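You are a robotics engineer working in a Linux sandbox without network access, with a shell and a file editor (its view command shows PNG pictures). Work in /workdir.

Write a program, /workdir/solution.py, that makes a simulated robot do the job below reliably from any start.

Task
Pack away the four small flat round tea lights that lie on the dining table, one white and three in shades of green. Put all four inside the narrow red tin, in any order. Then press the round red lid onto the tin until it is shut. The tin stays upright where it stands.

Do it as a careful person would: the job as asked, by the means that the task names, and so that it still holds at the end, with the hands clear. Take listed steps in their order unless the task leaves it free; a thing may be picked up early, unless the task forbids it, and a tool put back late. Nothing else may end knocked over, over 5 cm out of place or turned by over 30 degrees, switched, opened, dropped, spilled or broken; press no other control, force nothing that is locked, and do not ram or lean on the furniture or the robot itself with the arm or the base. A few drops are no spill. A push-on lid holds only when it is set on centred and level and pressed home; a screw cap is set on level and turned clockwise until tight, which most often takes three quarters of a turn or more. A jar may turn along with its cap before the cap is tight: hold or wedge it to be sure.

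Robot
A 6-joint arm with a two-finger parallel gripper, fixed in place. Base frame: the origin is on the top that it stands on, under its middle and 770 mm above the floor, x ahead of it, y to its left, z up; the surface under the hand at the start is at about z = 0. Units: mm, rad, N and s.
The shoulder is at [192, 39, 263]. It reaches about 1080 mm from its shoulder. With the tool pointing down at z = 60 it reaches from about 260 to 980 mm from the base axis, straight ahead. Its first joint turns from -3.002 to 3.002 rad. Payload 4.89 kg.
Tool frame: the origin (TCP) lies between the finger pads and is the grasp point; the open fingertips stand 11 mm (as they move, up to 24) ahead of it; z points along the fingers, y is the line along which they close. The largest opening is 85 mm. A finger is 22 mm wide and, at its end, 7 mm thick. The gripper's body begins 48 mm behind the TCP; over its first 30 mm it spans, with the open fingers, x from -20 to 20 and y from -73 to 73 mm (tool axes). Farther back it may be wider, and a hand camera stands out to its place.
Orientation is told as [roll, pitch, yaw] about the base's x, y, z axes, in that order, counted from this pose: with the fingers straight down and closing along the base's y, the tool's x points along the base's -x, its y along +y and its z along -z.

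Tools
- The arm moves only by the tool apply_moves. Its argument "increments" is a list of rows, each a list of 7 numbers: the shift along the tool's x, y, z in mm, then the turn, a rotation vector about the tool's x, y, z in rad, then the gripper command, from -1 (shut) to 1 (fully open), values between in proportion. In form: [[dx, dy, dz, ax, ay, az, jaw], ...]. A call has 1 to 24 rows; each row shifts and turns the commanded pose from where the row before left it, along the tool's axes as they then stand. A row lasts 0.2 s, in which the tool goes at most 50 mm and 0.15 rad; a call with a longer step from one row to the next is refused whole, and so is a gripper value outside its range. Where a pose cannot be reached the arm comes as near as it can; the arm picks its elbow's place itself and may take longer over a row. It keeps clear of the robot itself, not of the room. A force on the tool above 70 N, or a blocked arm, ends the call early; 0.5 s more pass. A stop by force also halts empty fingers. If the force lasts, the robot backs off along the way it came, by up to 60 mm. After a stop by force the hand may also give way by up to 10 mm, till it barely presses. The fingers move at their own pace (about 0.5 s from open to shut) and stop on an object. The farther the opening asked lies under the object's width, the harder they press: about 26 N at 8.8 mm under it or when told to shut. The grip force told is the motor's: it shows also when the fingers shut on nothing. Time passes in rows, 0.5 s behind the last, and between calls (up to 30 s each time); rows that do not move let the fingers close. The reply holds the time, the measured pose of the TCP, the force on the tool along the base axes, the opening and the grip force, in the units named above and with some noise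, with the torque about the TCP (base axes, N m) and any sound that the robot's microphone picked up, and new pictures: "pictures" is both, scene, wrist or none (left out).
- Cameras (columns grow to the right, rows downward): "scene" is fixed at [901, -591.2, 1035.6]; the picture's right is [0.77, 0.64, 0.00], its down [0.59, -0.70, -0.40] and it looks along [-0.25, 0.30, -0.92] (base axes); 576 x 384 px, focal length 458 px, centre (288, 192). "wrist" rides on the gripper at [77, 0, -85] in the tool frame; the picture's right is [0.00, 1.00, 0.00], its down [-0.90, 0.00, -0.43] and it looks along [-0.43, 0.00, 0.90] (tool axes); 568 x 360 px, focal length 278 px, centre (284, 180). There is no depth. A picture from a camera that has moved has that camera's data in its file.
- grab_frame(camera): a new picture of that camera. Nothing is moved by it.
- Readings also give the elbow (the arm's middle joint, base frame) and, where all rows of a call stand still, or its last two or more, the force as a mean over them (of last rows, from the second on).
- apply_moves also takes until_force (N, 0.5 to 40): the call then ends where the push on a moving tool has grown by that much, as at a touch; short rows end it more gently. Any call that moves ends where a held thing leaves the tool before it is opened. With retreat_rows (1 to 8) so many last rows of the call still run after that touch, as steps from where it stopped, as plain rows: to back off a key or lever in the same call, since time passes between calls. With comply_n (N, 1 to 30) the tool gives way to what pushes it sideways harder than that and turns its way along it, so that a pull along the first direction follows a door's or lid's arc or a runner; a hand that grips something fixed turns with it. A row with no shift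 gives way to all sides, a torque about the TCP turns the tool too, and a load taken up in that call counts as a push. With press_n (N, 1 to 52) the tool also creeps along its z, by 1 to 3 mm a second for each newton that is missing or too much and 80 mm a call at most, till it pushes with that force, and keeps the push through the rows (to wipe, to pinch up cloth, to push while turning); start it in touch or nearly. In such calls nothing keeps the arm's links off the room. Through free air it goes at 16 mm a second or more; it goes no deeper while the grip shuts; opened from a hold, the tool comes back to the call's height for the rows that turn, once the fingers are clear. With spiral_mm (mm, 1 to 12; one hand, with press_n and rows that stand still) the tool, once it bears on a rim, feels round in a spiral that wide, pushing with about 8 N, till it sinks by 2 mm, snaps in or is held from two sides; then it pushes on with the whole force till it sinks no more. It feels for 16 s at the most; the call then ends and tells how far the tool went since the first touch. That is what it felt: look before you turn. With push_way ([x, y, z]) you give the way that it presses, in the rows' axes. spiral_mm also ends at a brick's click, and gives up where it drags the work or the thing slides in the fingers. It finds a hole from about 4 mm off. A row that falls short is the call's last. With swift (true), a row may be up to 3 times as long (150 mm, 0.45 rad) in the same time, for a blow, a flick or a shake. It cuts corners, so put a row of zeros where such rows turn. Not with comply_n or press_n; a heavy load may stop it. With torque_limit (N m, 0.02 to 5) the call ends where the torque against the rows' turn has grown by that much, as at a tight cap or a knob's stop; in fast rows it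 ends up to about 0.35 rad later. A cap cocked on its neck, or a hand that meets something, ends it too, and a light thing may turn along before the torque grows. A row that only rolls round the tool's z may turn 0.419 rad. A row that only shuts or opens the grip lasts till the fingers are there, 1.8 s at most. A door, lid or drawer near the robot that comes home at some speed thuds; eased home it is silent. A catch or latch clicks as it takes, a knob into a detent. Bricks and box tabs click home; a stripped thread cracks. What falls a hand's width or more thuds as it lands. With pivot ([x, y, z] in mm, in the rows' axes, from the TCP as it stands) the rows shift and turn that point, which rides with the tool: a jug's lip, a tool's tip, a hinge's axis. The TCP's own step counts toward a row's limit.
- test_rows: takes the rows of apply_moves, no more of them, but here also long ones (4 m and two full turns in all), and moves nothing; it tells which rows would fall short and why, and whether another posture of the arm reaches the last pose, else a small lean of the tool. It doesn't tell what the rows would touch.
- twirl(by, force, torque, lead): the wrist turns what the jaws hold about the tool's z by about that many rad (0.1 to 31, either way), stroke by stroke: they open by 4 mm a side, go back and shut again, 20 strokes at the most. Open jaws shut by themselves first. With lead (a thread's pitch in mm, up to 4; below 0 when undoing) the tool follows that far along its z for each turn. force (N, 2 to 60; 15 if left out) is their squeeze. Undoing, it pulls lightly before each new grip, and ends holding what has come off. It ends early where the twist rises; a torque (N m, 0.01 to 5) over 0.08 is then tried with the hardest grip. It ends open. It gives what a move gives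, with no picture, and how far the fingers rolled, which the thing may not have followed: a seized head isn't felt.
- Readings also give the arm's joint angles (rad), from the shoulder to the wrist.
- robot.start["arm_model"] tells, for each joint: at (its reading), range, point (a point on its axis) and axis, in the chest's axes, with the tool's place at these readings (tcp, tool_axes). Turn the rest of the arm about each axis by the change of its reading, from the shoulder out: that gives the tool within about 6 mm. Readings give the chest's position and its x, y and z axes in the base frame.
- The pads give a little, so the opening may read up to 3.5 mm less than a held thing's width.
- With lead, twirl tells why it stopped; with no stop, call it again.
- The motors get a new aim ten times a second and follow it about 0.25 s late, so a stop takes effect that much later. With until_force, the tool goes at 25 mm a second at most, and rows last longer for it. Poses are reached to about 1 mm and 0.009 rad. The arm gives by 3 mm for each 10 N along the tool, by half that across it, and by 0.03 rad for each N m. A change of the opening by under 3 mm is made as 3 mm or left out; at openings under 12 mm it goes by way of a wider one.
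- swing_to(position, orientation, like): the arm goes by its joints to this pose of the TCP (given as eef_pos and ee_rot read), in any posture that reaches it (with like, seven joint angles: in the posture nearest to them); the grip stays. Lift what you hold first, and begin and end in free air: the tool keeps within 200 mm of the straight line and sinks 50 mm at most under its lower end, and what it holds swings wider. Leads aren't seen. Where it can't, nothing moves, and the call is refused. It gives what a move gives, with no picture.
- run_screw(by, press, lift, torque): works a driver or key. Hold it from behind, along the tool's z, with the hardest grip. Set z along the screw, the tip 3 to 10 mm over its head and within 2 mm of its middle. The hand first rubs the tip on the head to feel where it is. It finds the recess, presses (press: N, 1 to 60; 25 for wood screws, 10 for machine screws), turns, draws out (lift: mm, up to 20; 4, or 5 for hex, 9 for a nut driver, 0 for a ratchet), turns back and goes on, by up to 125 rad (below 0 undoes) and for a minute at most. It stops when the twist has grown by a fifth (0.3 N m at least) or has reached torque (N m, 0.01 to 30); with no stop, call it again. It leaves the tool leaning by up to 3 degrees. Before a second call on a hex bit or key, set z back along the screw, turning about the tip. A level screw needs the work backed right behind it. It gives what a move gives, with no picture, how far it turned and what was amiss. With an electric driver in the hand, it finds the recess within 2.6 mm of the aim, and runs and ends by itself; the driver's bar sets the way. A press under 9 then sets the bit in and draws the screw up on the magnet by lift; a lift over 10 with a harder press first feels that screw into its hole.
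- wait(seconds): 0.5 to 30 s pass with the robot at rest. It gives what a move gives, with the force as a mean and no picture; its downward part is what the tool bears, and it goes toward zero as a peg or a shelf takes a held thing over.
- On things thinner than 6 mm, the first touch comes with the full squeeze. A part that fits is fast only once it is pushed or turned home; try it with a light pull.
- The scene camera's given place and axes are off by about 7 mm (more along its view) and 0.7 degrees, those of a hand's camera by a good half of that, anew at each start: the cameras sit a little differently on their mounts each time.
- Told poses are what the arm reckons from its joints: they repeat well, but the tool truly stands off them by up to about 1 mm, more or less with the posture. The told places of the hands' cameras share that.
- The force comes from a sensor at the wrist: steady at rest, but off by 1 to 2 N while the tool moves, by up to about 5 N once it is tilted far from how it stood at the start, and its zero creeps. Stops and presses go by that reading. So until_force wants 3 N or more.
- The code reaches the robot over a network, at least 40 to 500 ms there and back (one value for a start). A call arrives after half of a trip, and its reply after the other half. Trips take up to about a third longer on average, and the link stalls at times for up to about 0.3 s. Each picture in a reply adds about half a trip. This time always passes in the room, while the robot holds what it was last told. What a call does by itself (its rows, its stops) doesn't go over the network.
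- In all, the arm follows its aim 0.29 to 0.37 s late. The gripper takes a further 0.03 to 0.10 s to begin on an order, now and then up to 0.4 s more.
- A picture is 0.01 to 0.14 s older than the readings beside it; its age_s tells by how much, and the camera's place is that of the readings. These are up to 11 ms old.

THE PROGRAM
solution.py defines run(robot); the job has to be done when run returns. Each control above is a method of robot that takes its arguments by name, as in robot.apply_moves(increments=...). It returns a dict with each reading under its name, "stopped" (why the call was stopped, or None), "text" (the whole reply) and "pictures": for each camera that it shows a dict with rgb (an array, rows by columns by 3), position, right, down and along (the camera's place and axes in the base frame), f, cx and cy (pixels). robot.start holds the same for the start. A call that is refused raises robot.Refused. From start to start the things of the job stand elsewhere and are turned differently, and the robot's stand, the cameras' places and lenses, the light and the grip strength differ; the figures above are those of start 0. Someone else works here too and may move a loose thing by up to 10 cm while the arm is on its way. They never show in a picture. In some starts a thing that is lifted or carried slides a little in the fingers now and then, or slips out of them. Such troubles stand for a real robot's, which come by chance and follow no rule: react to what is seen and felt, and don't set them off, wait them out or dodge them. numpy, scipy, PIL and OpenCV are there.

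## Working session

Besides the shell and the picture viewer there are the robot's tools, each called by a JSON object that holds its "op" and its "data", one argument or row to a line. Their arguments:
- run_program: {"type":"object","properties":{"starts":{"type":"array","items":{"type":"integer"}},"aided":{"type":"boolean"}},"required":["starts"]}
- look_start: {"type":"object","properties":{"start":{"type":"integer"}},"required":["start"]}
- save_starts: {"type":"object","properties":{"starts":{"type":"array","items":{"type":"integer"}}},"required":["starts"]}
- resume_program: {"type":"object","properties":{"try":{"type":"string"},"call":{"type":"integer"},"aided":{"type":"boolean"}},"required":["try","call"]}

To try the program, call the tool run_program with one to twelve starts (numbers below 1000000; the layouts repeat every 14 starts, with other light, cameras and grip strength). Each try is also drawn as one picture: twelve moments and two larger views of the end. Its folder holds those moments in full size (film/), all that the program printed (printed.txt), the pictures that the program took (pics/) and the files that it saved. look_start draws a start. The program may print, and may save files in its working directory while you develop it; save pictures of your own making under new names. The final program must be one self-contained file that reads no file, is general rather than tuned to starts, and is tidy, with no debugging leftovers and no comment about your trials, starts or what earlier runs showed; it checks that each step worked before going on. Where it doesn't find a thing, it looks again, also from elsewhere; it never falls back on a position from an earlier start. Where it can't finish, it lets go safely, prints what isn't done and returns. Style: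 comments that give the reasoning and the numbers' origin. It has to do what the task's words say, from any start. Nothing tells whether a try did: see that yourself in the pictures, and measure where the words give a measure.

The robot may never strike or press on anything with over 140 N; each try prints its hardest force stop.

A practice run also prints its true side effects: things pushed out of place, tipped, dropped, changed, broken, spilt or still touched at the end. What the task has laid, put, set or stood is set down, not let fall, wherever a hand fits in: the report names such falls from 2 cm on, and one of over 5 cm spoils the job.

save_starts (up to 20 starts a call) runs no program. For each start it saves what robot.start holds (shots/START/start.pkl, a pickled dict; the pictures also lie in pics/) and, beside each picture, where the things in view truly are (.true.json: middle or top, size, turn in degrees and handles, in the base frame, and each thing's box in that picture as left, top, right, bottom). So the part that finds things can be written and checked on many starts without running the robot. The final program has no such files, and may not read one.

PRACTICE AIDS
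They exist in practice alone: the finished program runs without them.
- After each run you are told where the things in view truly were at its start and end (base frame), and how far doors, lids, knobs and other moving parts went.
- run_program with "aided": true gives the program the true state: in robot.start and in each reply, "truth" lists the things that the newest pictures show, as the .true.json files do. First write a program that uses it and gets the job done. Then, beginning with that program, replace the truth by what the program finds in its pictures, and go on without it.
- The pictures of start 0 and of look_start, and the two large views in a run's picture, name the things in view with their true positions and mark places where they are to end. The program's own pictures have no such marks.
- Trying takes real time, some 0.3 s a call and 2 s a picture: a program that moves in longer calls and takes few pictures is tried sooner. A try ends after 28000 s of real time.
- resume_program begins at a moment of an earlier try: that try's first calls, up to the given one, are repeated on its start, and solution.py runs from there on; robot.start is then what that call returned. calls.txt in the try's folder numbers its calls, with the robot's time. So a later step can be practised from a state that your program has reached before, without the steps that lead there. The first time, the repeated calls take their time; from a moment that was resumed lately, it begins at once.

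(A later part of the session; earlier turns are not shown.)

View /workdir/my/sc0.png

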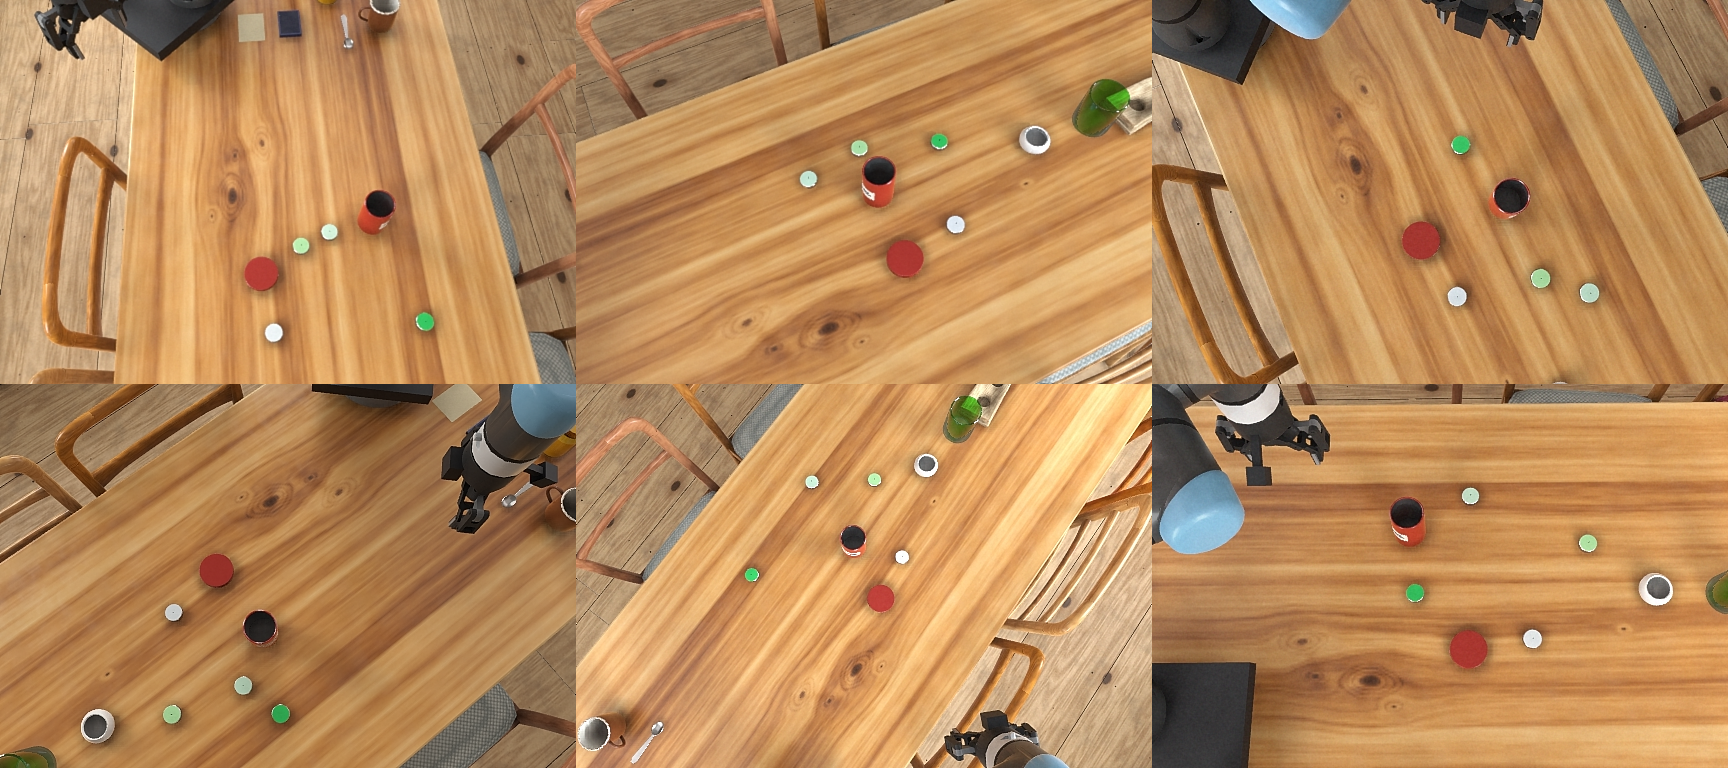

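View /workdir/my/sc6.png

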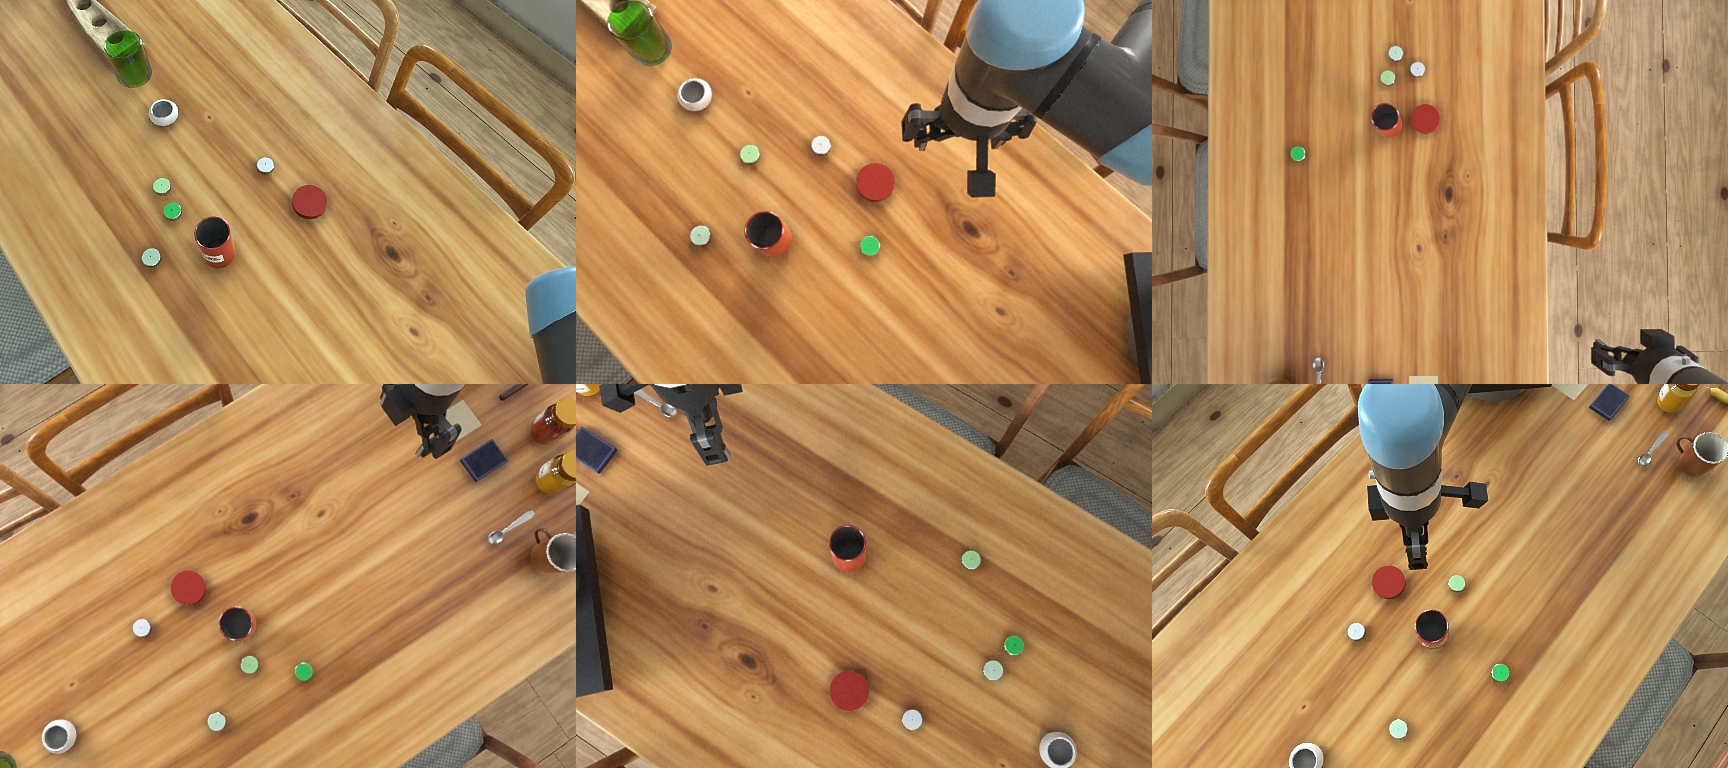

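View /workdir/my/sc12.png

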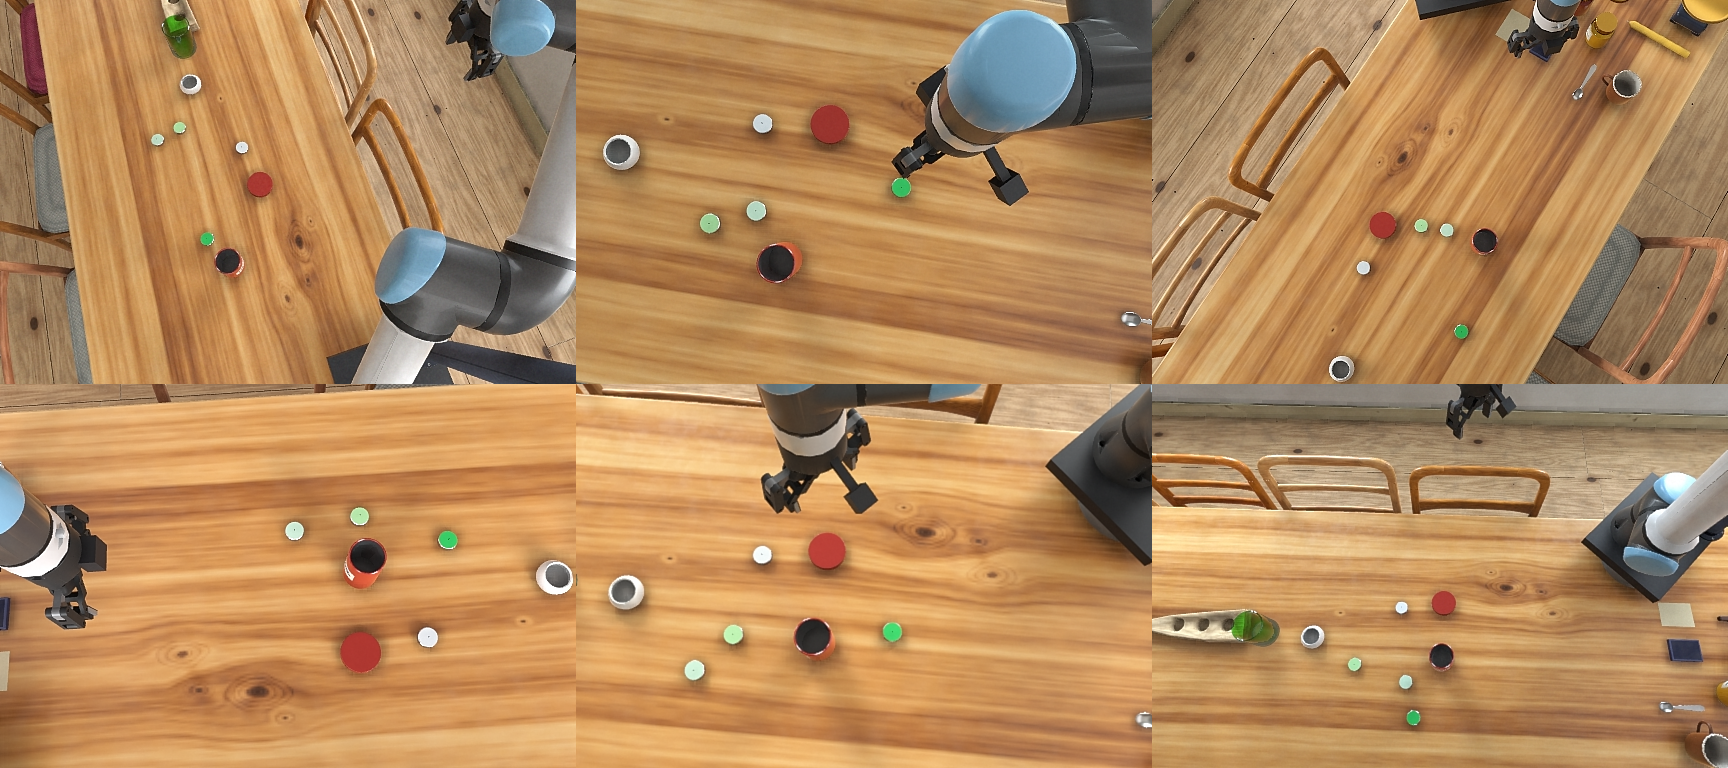

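```bash
cd /workdir; python3 -c "
import json,numpy as np
for s in range(20):
    seen={}
    for c in ('scene','wrist'):
        for t in json.load(open(f'shots/{s}/pics/000_{c}.true.json'))['things']:
            seen[(t['name'],tuple(t['centre']))]=t
    print(s)
    for k,t in seen.items():
        if s<14 or t['name'] not in ('tea light','storage tin'):
          if t['name']=='tea light': print('  TL r=%d'%np.hypot(*t['centre'][:2]),end='')
          else: print('\n   ',t['name'],t['centre'],t['size'],t.get('foot_top_z'),'r=%d'%np.hypot(*t['centre'][:2]),{a:b for a,b in t.items() if a not in ('name','centre','size','foot_top_z','yaw','box','tilt')},end='')
    print()
"
```

```text
0
  TL r=1087
    storage tin [820.0, -187.0, 55.0] [68.0, 68.0, 110.0] [0.0, 110.0] r=841 {}  TL r=811  TL r=811  TL r=970
1
  TL r=1087
    storage tin [836.0, 339.0, 55.0] [68.0, 68.0, 110.0] [0.0, 110.0] r=902 {}  TL r=831  TL r=958  TL r=970
2
  TL r=581
    storage tin [179.0, 698.0, 55.0] [68.0, 68.0, 110.0] [0.0, 110.0] r=720 {}  TL r=958  TL r=866  TL r=776
3
  TL r=863
    storage tin [189.0, 689.0, 55.0] [68.0, 68.0, 110.0] [0.0, 110.0] r=714 {}  TL r=834  TL r=951  TL r=776
4
  TL r=758
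    storage tin [796.0, -331.0, 55.0] [68.0, 68.0, 110.0] [0.0, 110.0] r=862 {}  TL r=1028  TL r=1064  TL r=873
5
  TL r=591
    storage tin [435.0, -500.0, 55.0] [68.0, 68.0, 110.0] [0.0, 110.0] r=662 {}  TL r=813  TL r=966  TL r=776
6
  TL r=981
    storage tin [751.0, 399.0, 55.0] [68.0, 68.0, 110.0] [0.0, 110.0] r=850 {}  TL r=972  TL r=1034  TL r=873
7
  TL r=610
    storage tin [205.0, 764.0, 55.0] [68.0, 68.0, 110.0] [0.0, 110.0] r=791 {}  TL r=928  TL r=894  TL r=776
    storage tin lid [311.0, 566.0, 8.0] [76.0, 76.0, 16.0] [0.0, 16.0] r=645 {}
8
  TL r=949
    storage tin [906.0, 226.0, 55.0] [68.0, 68.0, 110.0] [0.0, 110.0] r=933 {}  TL r=1111  TL r=1052  TL r=1060
9
  TL r=891
    storage tin [818.0, 312.0, 55.0] [68.0, 68.0, 110.0] [0.0, 110.0] r=875 {}  TL r=1070  TL r=934  TL r=1019
10
  TL r=944
    storage tin [621.0, -49.0, 55.0] [68.0, 68.0, 110.0] [0.0, 110.0] r=622 {}  TL r=908  TL r=865  TL r=776
11
  TL r=795
    storage tin [223.0, 692.0, 55.0] [68.0, 68.0, 110.0] [0.0, 110.0] r=727 {}  TL r=937  TL r=604  TL r=776
    storage tin lid [311.0, 566.0, 8.0] [76.0, 76.0, 16.0] [0.0, 16.0] r=645 {}
12
  TL r=710
    storage tin [320.0, -514.0, 55.0] [68.0, 68.0, 110.0] [0.0, 110.0] r=605 {}  TL r=1049  TL r=1039  TL r=873
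13
  TL r=628
    storage tin [219.0, 861.0, 55.0] [68.0, 68.0, 110.0] [0.0, 110.0] r=888 {}  TL r=911  TL r=1003  TL r=873
    storage tin lid [382.0, 636.0, 8.0] [76.0, 76.0, 16.0] [0.0, 16.0] r=741 {}
14

    lid [297.0, 297.0, 98.0] [61.0, 61.0, 15.0] [91.0, 106.0] r=420 {}
    ink pad [283.0, 141.0, 6.0] [90.0, 64.0, 12.0] [0.0, 12.0] r=316 {}
    teaspoon [424.0, 226.0, 4.0] [130.0, 27.0, 7.0] [0.0, 7.0] r=480 {}
15

16

    storage tin lid [311.0, 566.0, 8.0] [76.0, 76.0, 16.0] [0.0, 16.0] r=645 {}
17

18

    teaspoon [353.0, 297.0, 4.0] [130.0, 27.0, 7.0] [0.0, 7.0] r=461 {}
    cocoa mug [400.0, 371.0, 43.0] [110.0, 76.0, 85.0] [0.0, 85.0] r=545 {}
19
```

```bash
cd /workdir; python3 -c "
import pickle,json,numpy as np
for s in range(20):
    d=pickle.load(open(f'shots/{s}/start.pkl','rb'))
    m=d['arm_model']
    print(s,d['chest position'],np.round(d['chest axes'],3).tolist()[0],m['point'][0],d['joint angles'],d['elbow'],d['grip_width'])
    if s in (1,8): print(m)
"

```

```text
0 [0.1, 0.0, 263.2] [1.0, 0.0, 0.0] [60.0, 0.0, 0.0] [-1.281, -0.115, 0.0, 1.724, 1.614, 1.576, -1.278] [53.1, 49.0, 685.2] 85.1
1 [-0.0, 0.0, 263.2] [1.0, -0.0, 0.0] [60.0, 0.0, 0.0] [-0.665, 0.141, 0.0, 1.539, 1.681, 1.571, -0.665] [110.9, -31.1, 684.0] 85.2
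{'at': [-0.66514, 0.1405, 0.0, 1.53938, 1.6804, 1.57132, -0.66549], 'range': [[-2.96706, 2.96706], [-1.65806, 1.95477], [0.0, 0.0], [0.03491, 2.86234], [-1.15192, 4.76475], [-2.96706, 2.96706], [-3.05433, 3.05433]], 'point': [[60.0, 0.0, 0.0], [145.2, 108.6, 0.0], [145.2, 108.6, 0.0], [111.2, -31.2, 420.8], [417.8, -271.8, 378.2], [496.1, -171.8, 378.2], [574.8, -233.6, 278.2]], 'axis': [[0.0, 0.0, 1.0], [0.6172, 0.7868, 0.0], [0.0, 0.0, 0.0], [0.6172, 0.7868, 0.0], [-0.6172, -0.7868, 0.0], [-0.7868, 0.6172, -0.0006], [0.0001, -0.0008, -1.0]], 'slides': [False, False, False, False, False, False, False], 'tcp': [574.8, -233.7, 136.2], 'tool_axes': [[-1.0, -0.0003, -0.0001], [-0.0003, 1.0, -0.0008], [0.0001, -0.0008, -1.0]]}
2 [-0.1, 0.2, 263.0] [1.0, 0.0, 0.0] [60.0, 0.0, 0.0] [1.384, 0.126, 0.0, 1.522, 1.649, 1.571, 1.384] [63.2, 52.9, 685.1] 85.3
3 [-0.1, -0.1, 263.0] [1.0, 0.0, 0.0] [60.0, 0.0, 0.0] [1.642, 0.005, 0.0, 1.836, 1.841, 1.571, 1.642] [53.1, 2.0, 688.0] 85.3
4 [-0.1, -0.0, 263.2] [1.0, 0.0, 0.0] [60.0, 0.0, 0.0] [-1.29, 0.195, 0.0, 1.592, 1.787, 1.571, -1.288] [90.0, -77.2, 679.9] 85.2
5 [-0.1, 0.1, 262.9] [1.0, 0.0, 0.0] [60.0, 0.0, 0.0] [-0.988, 0.026, 0.0, 1.836, 1.864, 1.571, -0.988] [72.1, -5.8, 688.1] 85.1
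6 [0.0, 0.0, 263.2] [1.0, 0.0, 0.0] [60.0, 0.0, 0.0] [0.895, -0.049, 0.0, 1.848, 1.801, 1.571, 0.895] [42.1, -11.7, 688.0] 85.2
7 [0.1, -0.0, 262.9] [1.0, 0.0, 0.0] [60.0, 0.0, 0.0] [0.894, 0.024, 0.0, 1.705, 1.73, 1.571, 0.894] [61.0, 12.0, 687.9] 85.1
8 [0.0, -0.0, 262.9] [1.0, -0.0, 0.0] [60.0, 0.0, 0.0] [-0.782, -0.15, 0.0, 1.754, 1.606, 1.571, -0.78] [19.7, 50.2, 682.9] 85.2
{'at': [-0.78138, -0.14992, 0.0, 1.75406, 1.60535, 1.57149, -0.78086], 'range': [[-2.96706, 2.96706], [-1.65806, 1.95477], [0.0, 0.0], [0.03491, 2.86234], [-1.15192, 4.76475], [-2.96706, 2.96706], [-3.05433, 3.05433]], 'point': [[60.0, 0.0, 0.0], [157.2, 98.0, 0.0], [157.2, 98.0, 0.0], [19.9, 49.7, 420.3], [298.0, -226.2, 407.2], [387.4, -136.1, 407.2], [458.5, -206.7, 307.4]], 'axis': [[0.0, 0.0, 1.0], [0.7043, 0.7099, 0.0], [0.0, 0.0, 0.0], [0.7043, 0.7099, 0.0], [-0.7043, -0.7099, 0.0], [-0.7099, 0.7043, -0.0013], [0.0005, -0.0014, -1.0]], 'slides': [False, False, False, False, False, False, False], 'tcp': [458.6, -206.9, 165.3], 'tool_axes': [[-1.0, 0.0006, -0.0005], [0.0006, 1.0, -0.0014], [0.0005, -0.0014, -1.0]]}
9 [-0.0, -0.0, 262.9] [1.0, 0.0, 0.0] [60.0, 0.0, 0.0] [0.23, -0.173, 0.0, 1.878, 1.705, 1.571, 0.23] [-13.1, -9.9, 682.0] 85.1
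10 [0.1, -0.1, 263.1] [1.0, 0.0, 0.0] [60.0, 0.0, 0.0] [-0.148, -0.202, 0.0, 1.854, 1.651, 1.571, -0.147] [-24.1, 20.1, 678.9] 85.3
11 [0.2, -0.1, 262.9] [1.0, 0.0, 0.0] [60.0, 0.0, 0.0] [1.065, 0.265, 0.0, 1.445, 1.712, 1.571, 1.065] [108.0, 101.1, 673.1] 85.2
12 [0.1, -0.0, 263.0] [1.0, -0.0, 0.0] [60.0, 0.0, 0.0] [-2.178, 0.843, 0.0, 0.394, 1.239, 1.571, -2.178] [-116.0, -265.0, 546.2] 85.2
13 [0.0, -0.0, 263.0] [1.0, 0.0, 0.0] [60.0, 0.0, 0.0] [1.07, 0.175, 0.0, 1.477, 1.651, 1.571, 1.07] [88.9, 68.1, 682.0] 85.3
14 [0.0, 0.0, 263.1] [1.0, 0.0, 0.0] [60.0, 0.0, 0.0] [-0.344, -0.323, 0.0, 2.004, 1.681, 1.571, -0.342] [-65.0, 51.9, 666.1] 85.2
15 [0.0, 0.1, 263.1] [1.0, -0.0, 0.0] [60.0, 0.0, 0.0] [0.332, -0.106, 0.0, 1.953, 1.85, 1.573, 0.332] [15.2, -8.0, 685.8] 85.2
16 [0.1, 0.0, 262.9] [1.0, 0.0, 0.0] [60.0, 0.0, 0.0] [0.974, 0.237, 0.0, 1.398, 1.637, 1.571, 0.974] [109.9, 87.0, 676.0] 85.1
17 [-0.0, -0.1, 262.9] [1.0, 0.0, 0.0] [60.0, 0.0, 0.0] [0.349, 0.058, 0.0, 1.58, 1.637, 1.571, 0.349] [80.0, 15.0, 686.9] 85.3
18 [0.1, -0.2, 263.0] [1.0, 0.0, 0.0] [60.0, 0.0, 0.0] [-0.005, -0.063, 0.0, 1.95, 1.887, 1.573, -0.005] [32.9, 6.8, 686.9] 85.2
19 [0.1, -0.0, 263.0] [1.0, 0.0, 0.0] [60.0, 0.0, 0.0] [-1.07, 0.246, 0.0, 1.578, 1.822, 1.571, -1.068] [115.8, -87.0, 675.0] 85.2
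```

View /workdir/my/wr0.png

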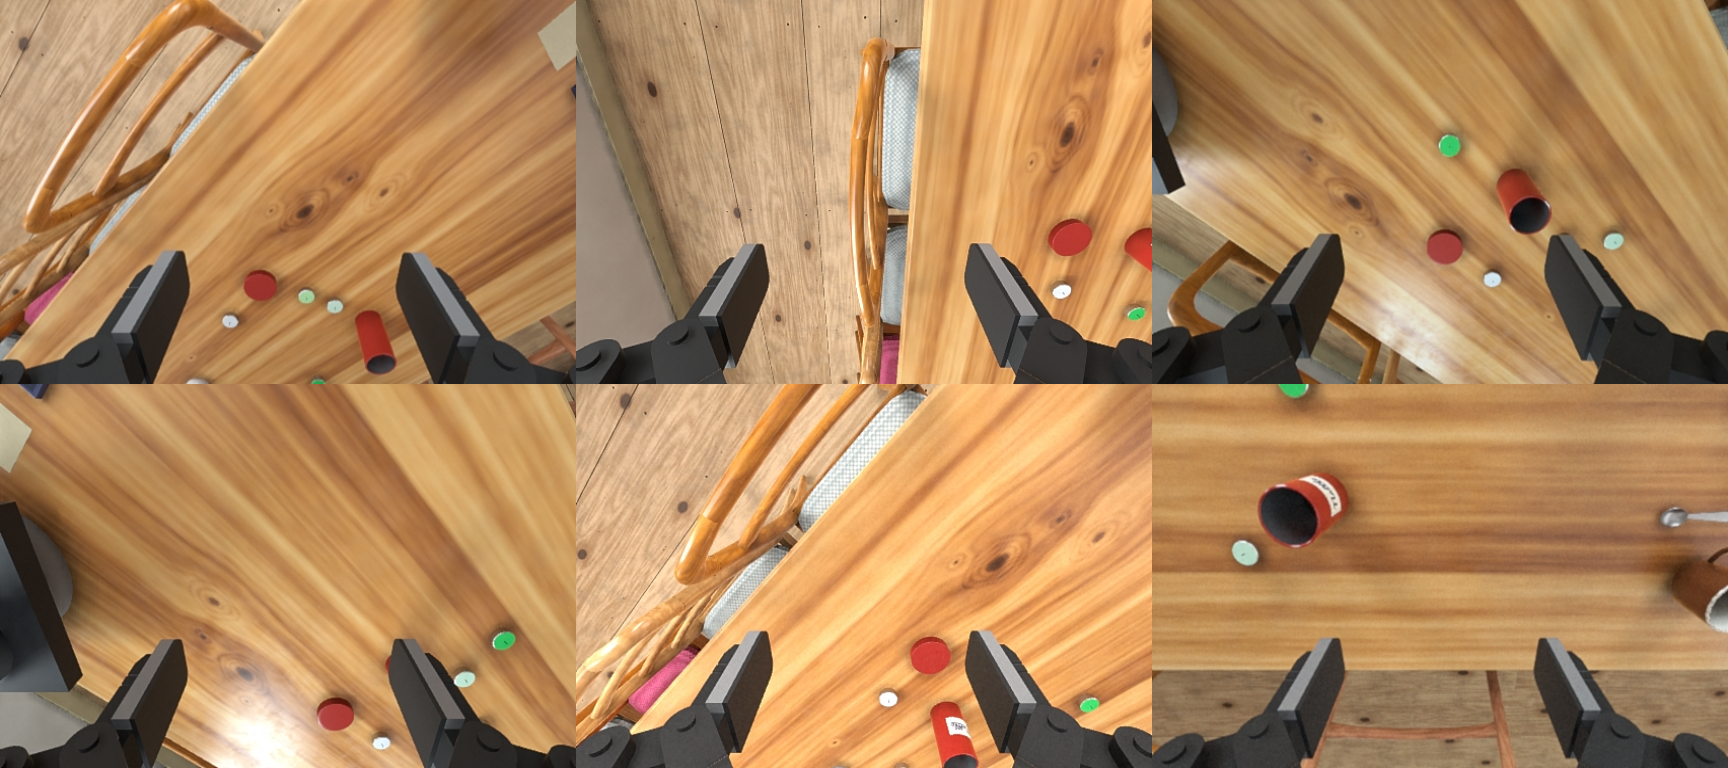

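{"op": "look_start", "data": {
  "start": 8
}}

```text
time_s: 0.0
eef_pos: [458.6, -206.9, 428.2]
ee_rot: [-0.002, 0.0, 0.0]
contact_force: [0.0, 0.0, 0.0]
ft_torque: [0.0, 0.0, 0.0]
grip_width: 85.2
grasp_force: 0.1
joint angles: [-0.782, -0.15, 0.0, 1.754, 1.606, 1.571, -0.78]
elbow: [19.7, 50.2, 682.9]
chest position: [0.0, -0.0, 262.9]
chest axes: [[1.0, -0.0002, 0.0], [0.0002, 1.0, 0.0], [0.0, 0.0, 1.0]]
pictures: runs/002_start8/pics/000_scene.png, runs/002_start8/pics/000_wrist.png
```

View /workdir/runs/002_start8/pics/000_scene.png

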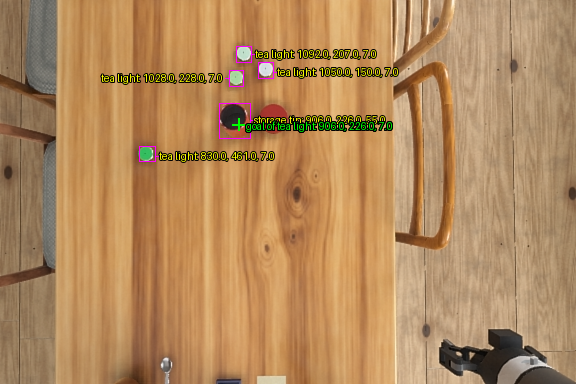

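```bash
mkdir -p /workdir/dev && cd /workdir && cat > dev/base.py <<'EOF'
import numpy as np, cv2, pickle
from scipy.spatial.transform import Rotation as Rot
R0 = np.diag([-1.0, 1.0, -1.0])
def rot_of(rpy): return Rot.from_euler('xyz', rpy).as_matrix() @ R0
def rpy_of(R): return Rot.from_matrix(R @ R0).as_euler('xyz')
def jaw(w): return float(np.clip(w / 42.5 - 1, -1, 1))
class Arm:
    def __init__(s, robot):
        s.r = robot; s.last = robot.start; s.w = 85.0; s.log = []
    def pose(s): return np.array(s.last['eef_pos'], float), rot_of(s.last['ee_rot'])
    def say(s, tag):
        l = s.last
        print(tag, 't', l['time_s'], l['eef_pos'], l['ee_rot'], 'F', l['contact_force'], 'T', l['ft_torque'], 'w', l['grip_width'], l['grasp_force'], 'q', l['joint angles'], l['stopped'], {k: v for k, v in l.items() if k not in ('time_s','eef_pos','ee_rot','contact_force','ft_torque','grip_width','grasp_force','joint angles','stopped','text','pictures','truth','elbow','chest position','chest axes')})
    def rows(s, p, R, step=45, turn=0.14):
        p0, Ra = s.pose()
        rv = Rot.from_matrix(Ra.T @ R).as_rotvec()
        n = int(max(1, np.ceil(np.linalg.norm(p - p0) / step), np.ceil(np.linalg.norm(rv) / turn)))
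        out = []
        for i in range(n):
            Ri = Ra @ Rot.from_rotvec(rv * i / n).as_matrix()
            out.append([*(Ri.T @ (p - p0) / n), *(rv / n), jaw(s.w)])
        return [[float(x) for x in r] for r in out]
    def go(s, p, R=None, step=45, pictures='none', **kw):
        p = np.array(p, float)
        if R is None: R = s.pose()[1]
        rows = s.rows(p, R, step)
        while rows:
            a, rows = rows[:24], rows[24:]
            s.last = s.r.apply_moves(increments=a, pictures=pictures if not rows else 'none', **kw)
            if s.last['stopped']: break
        if s.last.get('pictures'): s.keep()
        return s.last
    def grip(s, w, n=3, pictures='none'):
        s.w = w
        s.last = s.r.apply_moves(increments=[[0, 0, 0, 0, 0, 0, jaw(w)]] * n, pictures=pictures)
        if s.last.get('pictures'): s.keep()
    def keep(s):
        s.log.append({k: v for k, v in s.last.items()})
    def dump(s): pickle.dump(s.log, open('log.pkl', 'wb'))
EOF
cat dev/base.py > solution.py; cat >> solution.py <<'EOF'
def run(robot):
    a = Arm(robot)
    print(robot.start['truth'])
    cam = robot.start['pictures']['scene']
    c = cam['position'] + cam['along'] * 520
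    a.go(c + [0, 0, -40], rot_of([0, 0, 0]), pictures='scene'); a.say('a')
    for rpy in ([0, -1.4, 0], [1.4, -0.0, 0], [0, -1.4, 0]):
        a.go(c + [60, 0, 0], rot_of(rpy), pictures='scene'); a.say('b')
    R = a.pose()[1]
    a.go(c + [60, 0, 0], R @ Rot.from_rotvec([0, 0, 1.57]).as_matrix(), pictures='scene'); a.say('c')
    a.go(c + [60, 0, 0], R @ Rot.from_rotvec([0, 0, 2.9]).as_matrix(), pictures='scene'); a.say('c')
    a.go(c + [60, 0, 0], R, pictures='none')
    for w in (60, 42, 38, 0):
        a.grip(w, pictures='both'); a.say('g')
    print(a.last['text'])
    r = robot.grab_frame(camera='wrist'); print({k: v for k, v in r.items() if k != 'pictures'})
    print(robot.test_rows(increments=[[0, 0, 900, 0, 0, 0, 0]]))
    a.dump()
EOF
```

```text
(no output)
```

{"op": "run_program", "data": {
  "starts": [10],
  "aided": true
}}

```text
start 10: the program ran to its end; ended at 32 s after 13 calls; force stops 0; side effects: none; picture: runs/003_start10/film.png
truly, at the start (base frame, mm): tea light middle [897.0, -295.0, 7.0], turned -63.0 degrees; storage tin middle [621.0, -49.0, 55.0], turned -135.0 degrees; tea light middle [846.0, -332.0, 7.0], turned -27.0 degrees; tea light middle [858.0, -112.0, 7.0], turned -69.0 degrees; tea light middle [672.0, -389.0, 7.0], turned -135.0 degrees
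truly, at the end (base frame, mm): tea light middle [897.0, -295.0, 7.0], turned -63.0 degrees; storage tin middle [621.0, -49.0, 55.0], turned -135.0 degrees; tea light middle [846.0, -332.0, 7.0], turned -27.0 degrees; tea light middle [858.0, -112.0, 7.0], turned -69.0 degrees; tea light middle [672.0, -389.0, 7.0], turned -135.0 degrees
, -188.0, 531.4] [-0.039, -1.392, 0.042] F [2.1, 1.4, -0.6] T [0.01, -0.01, -0.23] w 0.0 23.8 q [-0.782, 0.108, 0.0, 2.021, 3.452, 0.803, -0.182] None {'mean force': [1.94, 1.57, -0.38], "joints allow a turn about the tool's z of": [3.142, -2.793]}
time_s: 31.5
eef_pos: [678.7, -188.0, 531.4]
ee_rot: [-0.039, -1.392, 0.042]
contact_force: [2.1, 1.4, -0.6]
mean force: [1.94, 1.57, -0.38]
ft_torque: [0.01, -0.01, -0.23]
grip_width: 0.0
grasp_force: 23.8
joint angles: [-0.782, 0.108, 0.0, 2.021, 3.452, 0.803, -0.182]
elbow: [98.1, -27.0, 685.9]
joints allow a turn about the tool's z of: [3.142, -2.793]
chest position: [0.1, -0.1, 263.1]
chest axes: [[1.0, 0.0, 0.0], [0.0, 1.0, 0.0], [0.0, 0.0, 1.0]]
{'stopped': None, 'text': 'taken', 'taken': '', 'truth': [{'name': 'tea light', 'centre': [897.0, -295.0, 7.0], 'size': [38.0, 38.0, 14.0], 'yaw': -63.0, 'tilt': 0, 'foot_top_z': [0.0, 14.0]}, {'name': 'storage tin', 'centre': [621.0, -49.0, 55.0], 'size': [68.0, 68.0, 110.0], 'yaw': -135.0, 'tilt': 0, 'foot_top_z': [0.0, 110.0]}, {'name': 'tea light', 'centre': [846.0, -332.0, 7.0], 'size': [38.0, 38.0, 14.0], 'yaw': -27.0, 'tilt': 0, 'foot_top_z': [0.0, 14.0]}, {'name': 'tea light', 'centre': [858.0, -112.0, 7.0], 'size': [38.0, 38.0, 14.0], 'yaw': -69.0, 'tilt': 0, 'foot_top_z': [0.0, 14.0]}, {'name': 'tea light', 'centre': [672.0, -389.0, 7.0], 'size': [38.0, 38.0, 14.0], 'yaw': -135.0, 'tilt': 0, 'foot_top_z': [0.0, 14.0]}]}
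{'stopped': None, 'text': 'would fall short: row 1 (row 1: joint 3 at its end (1 is at the shoulder); short by 459.0 mm and 0.0 rad; no clear posture reaches the last pose from here)', 'would fall short': 'row 1 (row 1: joint 3 at its end (1 is at the shoulder); short by 459.0 mm and 0.0 rad; no clear posture reaches the last pose from here)', 'truth': [{'name': 'tea light', 'centre': [897.0, -295.0, 7.0], 'size': [38.0, 38.0, 14.0], 'yaw': -63.0, 'tilt': 0, 'foot_top_z': [0.0, 14.0]}, {'name': 'storage tin', 'centre': [621.0, -49.0, 55.0], 'size': [68.0, 68.0, 110.0], 'yaw': -135.0, 'tilt': 0, 'foot_top_z': [0.0, 110.0]}, {'name': 'tea light', 'centre': [846.0, -332.0, 7.0], 'size': [38.0, 38.0, 14.0], 'yaw': -27.0, 'tilt': 0, 'foot_top_z': [0.0, 14.0]}, {'name': 'tea light', 'centre': [858.0, -112.0, 7.0], 'size': [38.0, 38.0, 14.0], 'yaw': -69.0, 'tilt': 0, 'foot_top_z': [0.0, 14.0]}, {'name': 'tea light', 'centre': [672.0, -389.0, 7.0], 'size': [38.0, 38.0, 14.0], 'yaw': -135.0, 'tilt': 0, 'foot_top_z': [0.0, 14.0]}], 'pictures': {}}
```

```bash
cd /workdir; ls runs/003_start10 runs/003_start10/pics; cat runs/003_start10/calls.txt | cut -c1-200; sed -n 2,12p runs/003_start10/printed.txt | cut -c1-330; python3 -c "
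import pickle,cv2,numpy as np
L=pickle.load(open('runs/003_start10/log.pkl','rb'))
ims=[l['pictures']['scene']['rgb'] for l in L]
print(len(ims))
ims=[ims[i] for i in (0,1,2,4,5,8)]
cv2.imwrite('my/a.png',np.vstack([np.hstack(ims[:3]),np.hstack(ims[3:])])[:,:,::-1])
"
```

```text
runs/003_start10:
calls.txt
film
film.png
log.pkl
pics
printed.txt
solution.py

runs/003_start10/pics:
000_scene.json
000_scene.png
000_wrist.json
000_wrist.png
001_scene.json
001_scene.png
002_scene.json
002_scene.png
003_scene.json
003_scene.png
004_scene.json
004_scene.png
005_scene.json
005_scene.png
006_scene.json
006_scene.png
009_scene.json
009_scene.png
009_wrist.json
009_wrist.png
010_scene.json
010_scene.png
010_wrist.json
010_wrist.png
011_scene.json
011_scene.png
011_wrist.json
011_wrist.png
012_scene.json
012_scene.png
012_wrist.json
012_wrist.png
013_wrist.json
013_wrist.png
1 2.3 s apply_moves
2 5.2 s apply_moves
3 9.1 s apply_moves
4 12.9 s apply_moves
5 16.2 s apply_moves
6 19.2 s apply_moves
7 24.3 s apply_moves
8 26.0 s apply_moves
9 27.8 s apply_moves
10 29.6 s apply_moves
11 31.5 s apply_moves
12 31.9 s grab_frame
13 32.2 s test_rows
a t 2.3 [617.9, -187.7, 491.6] [0.0, 0.0, 0.0] F [-0.4, 0.8, -0.7] T [-0.11, -0.04, 0.0] w 85.3 0.1 q [-0.555, 0.201, 0.0, 1.23, 1.431, 1.571, -0.553] None {"joints allow a turn about the tool's z of": [3.491, -2.443]}
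b t 5.2 [677.7, -187.5, 531.6] [0.003, -1.394, -0.004] F [1.6, 1.6, -1.0] T [0.0, -0.11, -0.25] w 85.3 0.0 q [-0.78, 0.106, 0.0, 2.026, 3.457, 0.806, -0.171] None {"joints allow a turn about the tool's z of": [3.142, -2.793]}
b t 9.1 [677.7, -186.8, 531.5] [1.384, -0.026, -0.019] F [3.5, 2.9, -1.8] T [0.21, 0.08, 0.49] w 85.3 0.0 q [-0.787, 1.014, 0.0, 0.066, -0.225, 0.782, -1.405] None {"joints allow a turn about the tool's z of": [4.363, -1.571]}
b t 12.9 [677.5, -187.4, 530.6] [-0.015, -1.391, 0.018] F [1.3, 1.8, -0.5] T [0.0, -0.05, -0.27] w 85.3 0.2 q [-0.782, 0.105, 0.0, 2.026, 3.451, 0.803, -0.18] None {"joints allow a turn about the tool's z of": [3.142, -2.793]}
c t 16.2 [677.3, -187.9, 531.0] [1.398, 0.0, -1.564] F [1.7, 1.8, -0.6] T [0.01, -0.04, -0.28] w 85.3 0.0 q [-0.785, 0.11, 0.0, 2.026, 3.463, 0.794, 1.398] None {"joints allow a turn about the tool's z of": [1.571, -4.363]}
c t 19.2 [678.1, -187.8, 531.3] [0.916, 1.267, -2.204] F [2.1, 1.5, -0.4] T [0.0, 0.0, -0.25] w 85.3 0.0 q [-0.78, 0.103, 0.0, 2.023, 3.444, 0.808, 2.719] None {"joints allow a turn about the tool's z of": [0.349, -5.76]}
g t 26.0 [678.7, -188.0, 531.4] [-0.039, -1.392, 0.042] F [2.1, 1.1, -0.5] T [0.01, -0.01, -0.19] w 60.1 0.0 q [-0.782, 0.108, 0.0, 2.021, 3.452, 0.803, -0.182] None {'mean force': [1.92, 1.55, -0.36], "joints allow a turn about the tool's z of": [3.142, -2.793]}
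g t 27.8 [678.7, -188.0, 531.4] [-0.039, -1.392, 0.042] F [1.8, 1.4, -0.6] T [0.01, -0.02, -0.23] w 42.1 0.0 q [-0.782, 0.108, 0.0, 2.021, 3.452, 0.803, -0.182] None {'mean force': [1.92, 1.49, -0.38], "joints allow a turn about the tool's z of": [3.142, -2.793]}
g t 29.6 [678.6, -188.0, 531.4] [-0.039, -1.392, 0.042] F [1.9, 1.5, -0.2] T [0.01, 0.04, -0.25] w 38.2 0.0 q [-0.782, 0.108, 0.0, 2.021, 3.452, 0.803, -0.182] None {'mean force': [1.95, 1.52, -0.41], "joints allow a turn about the tool's z of": [3.142, -2.793]}
g t 31.5 [678.7, -188.0, 531.4] [-0.039, -1.392, 0.042] F [2.1, 1.4, -0.6] T [0.01, -0.01, -0.23] w 0.0 23.8 q [-0.782, 0.108, 0.0, 2.021, 3.452, 0.803, -0.182] None {'mean force': [1.94, 1.57, -0.38], "joints allow a turn about the tool's z of": [3.142, -2.793]}
time_s: 31.5
10
```

View /workdir/my/a.png

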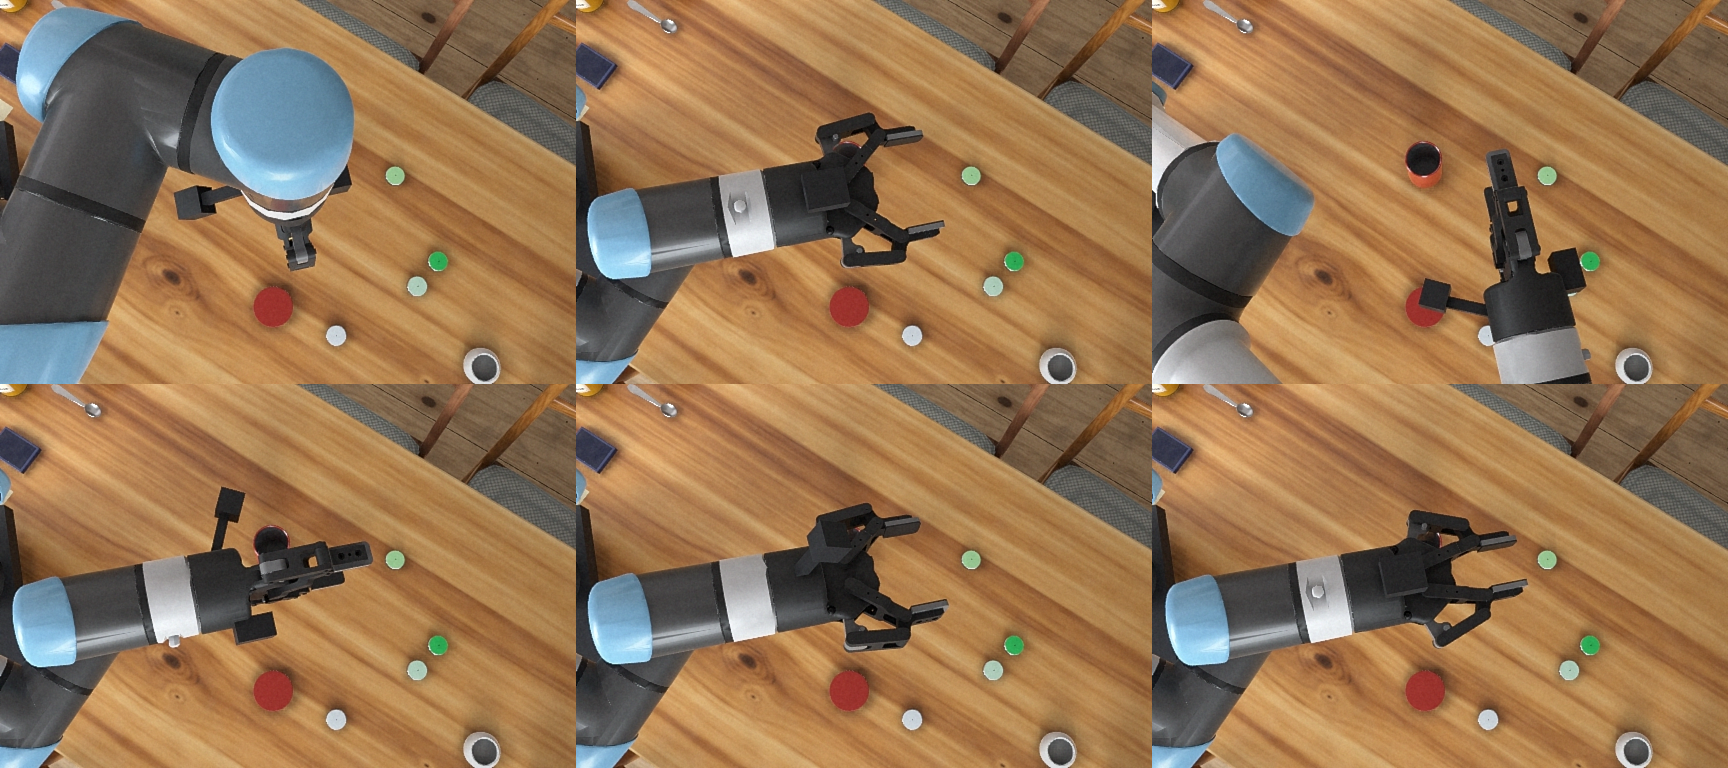

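```bash
cd /workdir; cat > dev/ov.py <<'EOF'
import sys; sys.path.insert(0,'dev')
from base import *
L=pickle.load(open('runs/003_start10/log.pkl','rb'))
def ov(l,plane,S=3):
    c=l['pictures']['scene'];R=rot_of(l['ee_rot']);p=np.array(l['eef_pos'])
    us=np.arange(-130,130,1/S);zs=np.arange(-200,40,1/S)
    Z,U=np.meshgrid(zs,us)
    P=p+Z[...,None]*R[:,2]+U[...,None]*R[:,plane]-c['position']
    d=P@c['along'];mx=c['cx']+c['f']*(P@c['right'])/d;my=c['cy']+c['f']*(P@c['down'])/d
    im=cv2.remap(c['rgb'],(mx-.5).astype('f4'),(my-.5).astype('f4'),cv2.INTER_CUBIC)
    im=(255*(im/255.)**.6).astype('u1')
    for u in range(-120,130,20):
        cv2.line(im,(0,(u+130)*S),(im.shape[1],(u+130)*S),(0,255,255),1);cv2.putText(im,str(u),(0,(u+130)*S),0,.4,(255,255,255))
    for z in range(-200,40,20):
        cv2.line(im,((z+200)*S,0),((z+200)*S,im.shape[0]),(0,255,255),1);cv2.putText(im,str(z),((z+200)*S,12),0,.4,(255,255,255))
    return im
cv2.imwrite('my/a.png',np.hstack([ov(L[4],0),ov(L[8],1)])[:,:,::-1])
EOF
python3 dev/ov.py
```

```text
(no output)
```

View /workdir/my/a.png

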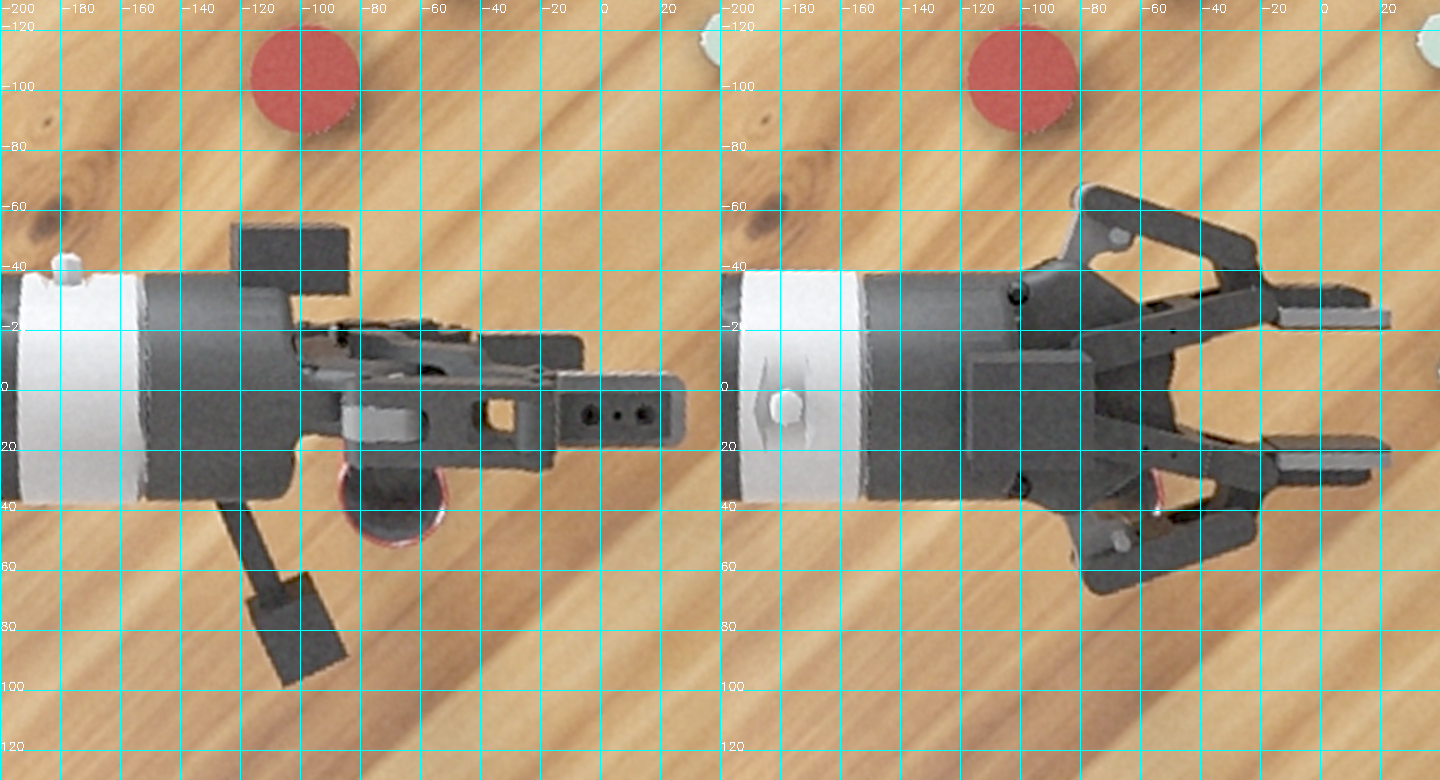

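```bash
cd /workdir; cat dev/base.py > solution.py; cat >> solution.py <<'EOF'
def run(robot):
    a = Arm(robot)
    T = robot.start['truth']
    tin = np.array([t for t in T if t['name'] == 'storage tin'][0]['centre'])
    lid = np.array([t for t in T if t['name'] == 'storage tin lid'][0]['centre'])
    tls = [np.array(t['centre']) for t in T if t['name'] == 'tea light']
    R = rot_of([0, 0, 1.2])
    a.go([200, 480, 200], R)
    for w in (85, 76, 60, 48, 38, 20):
        a.grip(w)
        a.go([200, 480, 32], R)
        a.go([200, 480, 5], R, step=1.5, until_force=4); a.say('touch %d' % w)
        a.last = robot.wait(seconds=0.5); a.say('   rest')
        a.go([200, 480, 40], R)
    for i, t in enumerate(tls):
        a.grip(56)
        a.go([t[0], t[1], 160], R, pictures='wrist')
        a.go([t[0], t[1], 60], R, pictures='wrist')
        a.go([t[0], t[1], 26 + (3 if i >= 2 else 0)], R, step=15, pictures='wrist'); a.say('down')
        a.grip(30, pictures='wrist'); a.say('grip')
        a.go([t[0], t[1], 160], R, pictures='wrist'); a.say('up')
        a.go([tin[0], tin[1], 160], R, pictures='wrist'); a.say('over')
        a.go([tin[0], tin[1], 140], R, pictures='wrist'); a.say('over')
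        a.go([tin[0], tin[1], 92], R, step=2, until_force=4, pictures='wrist'); a.say('in')
        p = a.pose()[0]
        a.go([tin[0], tin[1], p[2] + 8], R); a.say('back')
        a.grip(42, pictures='wrist'); a.say('open')
        a.go([tin[0], tin[1], 160], R, pictures='both'); a.say('out')
        c = tin + R @ [-77, 0, 0]
        a.go([c[0], c[1], 160], R, pictures='wrist')
        print([(t['centre'], t['tilt']) for t in a.last['truth'] if t['name'] != 'xx'])
    a.grip(85)
    a.go([lid[0], lid[1], 160], R, pictures='wrist')
    a.go([lid[0], lid[1], 60], R, pictures='wrist')
    a.go([lid[0], lid[1], 19], R, step=15, pictures='wrist'); a.say('down')
    a.grip(60, pictures='wrist'); a.say('grip')
    a.go([lid[0], lid[1], 150], R, pictures='wrist'); a.say('up')
    a.go([tin[0], tin[1], 150], R, pictures='wrist'); a.say('over')
    a.go([tin[0], tin[1], 135], R, pictures='wrist'); a.say('over')
    a.go([tin[0], tin[1], 110], R, step=1.2, until_force=4, pictures='wrist'); a.say('touch')
    for f in (5, 10, 15, 20, 25, 30, 35):
        a.last = robot.apply_moves(increments=[[0, 0, 0, 0, 0, 0, jaw(60)]] * 8, press_n=f); a.say('press %d' % f)
    a.grip(85, pictures='both'); a.say('open')
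    a.go([tin[0], tin[1], 200], R, pictures='both'); a.say('up')
    print(a.last['truth'])
    a.dump()
EOF
```

```text
(no output)
```

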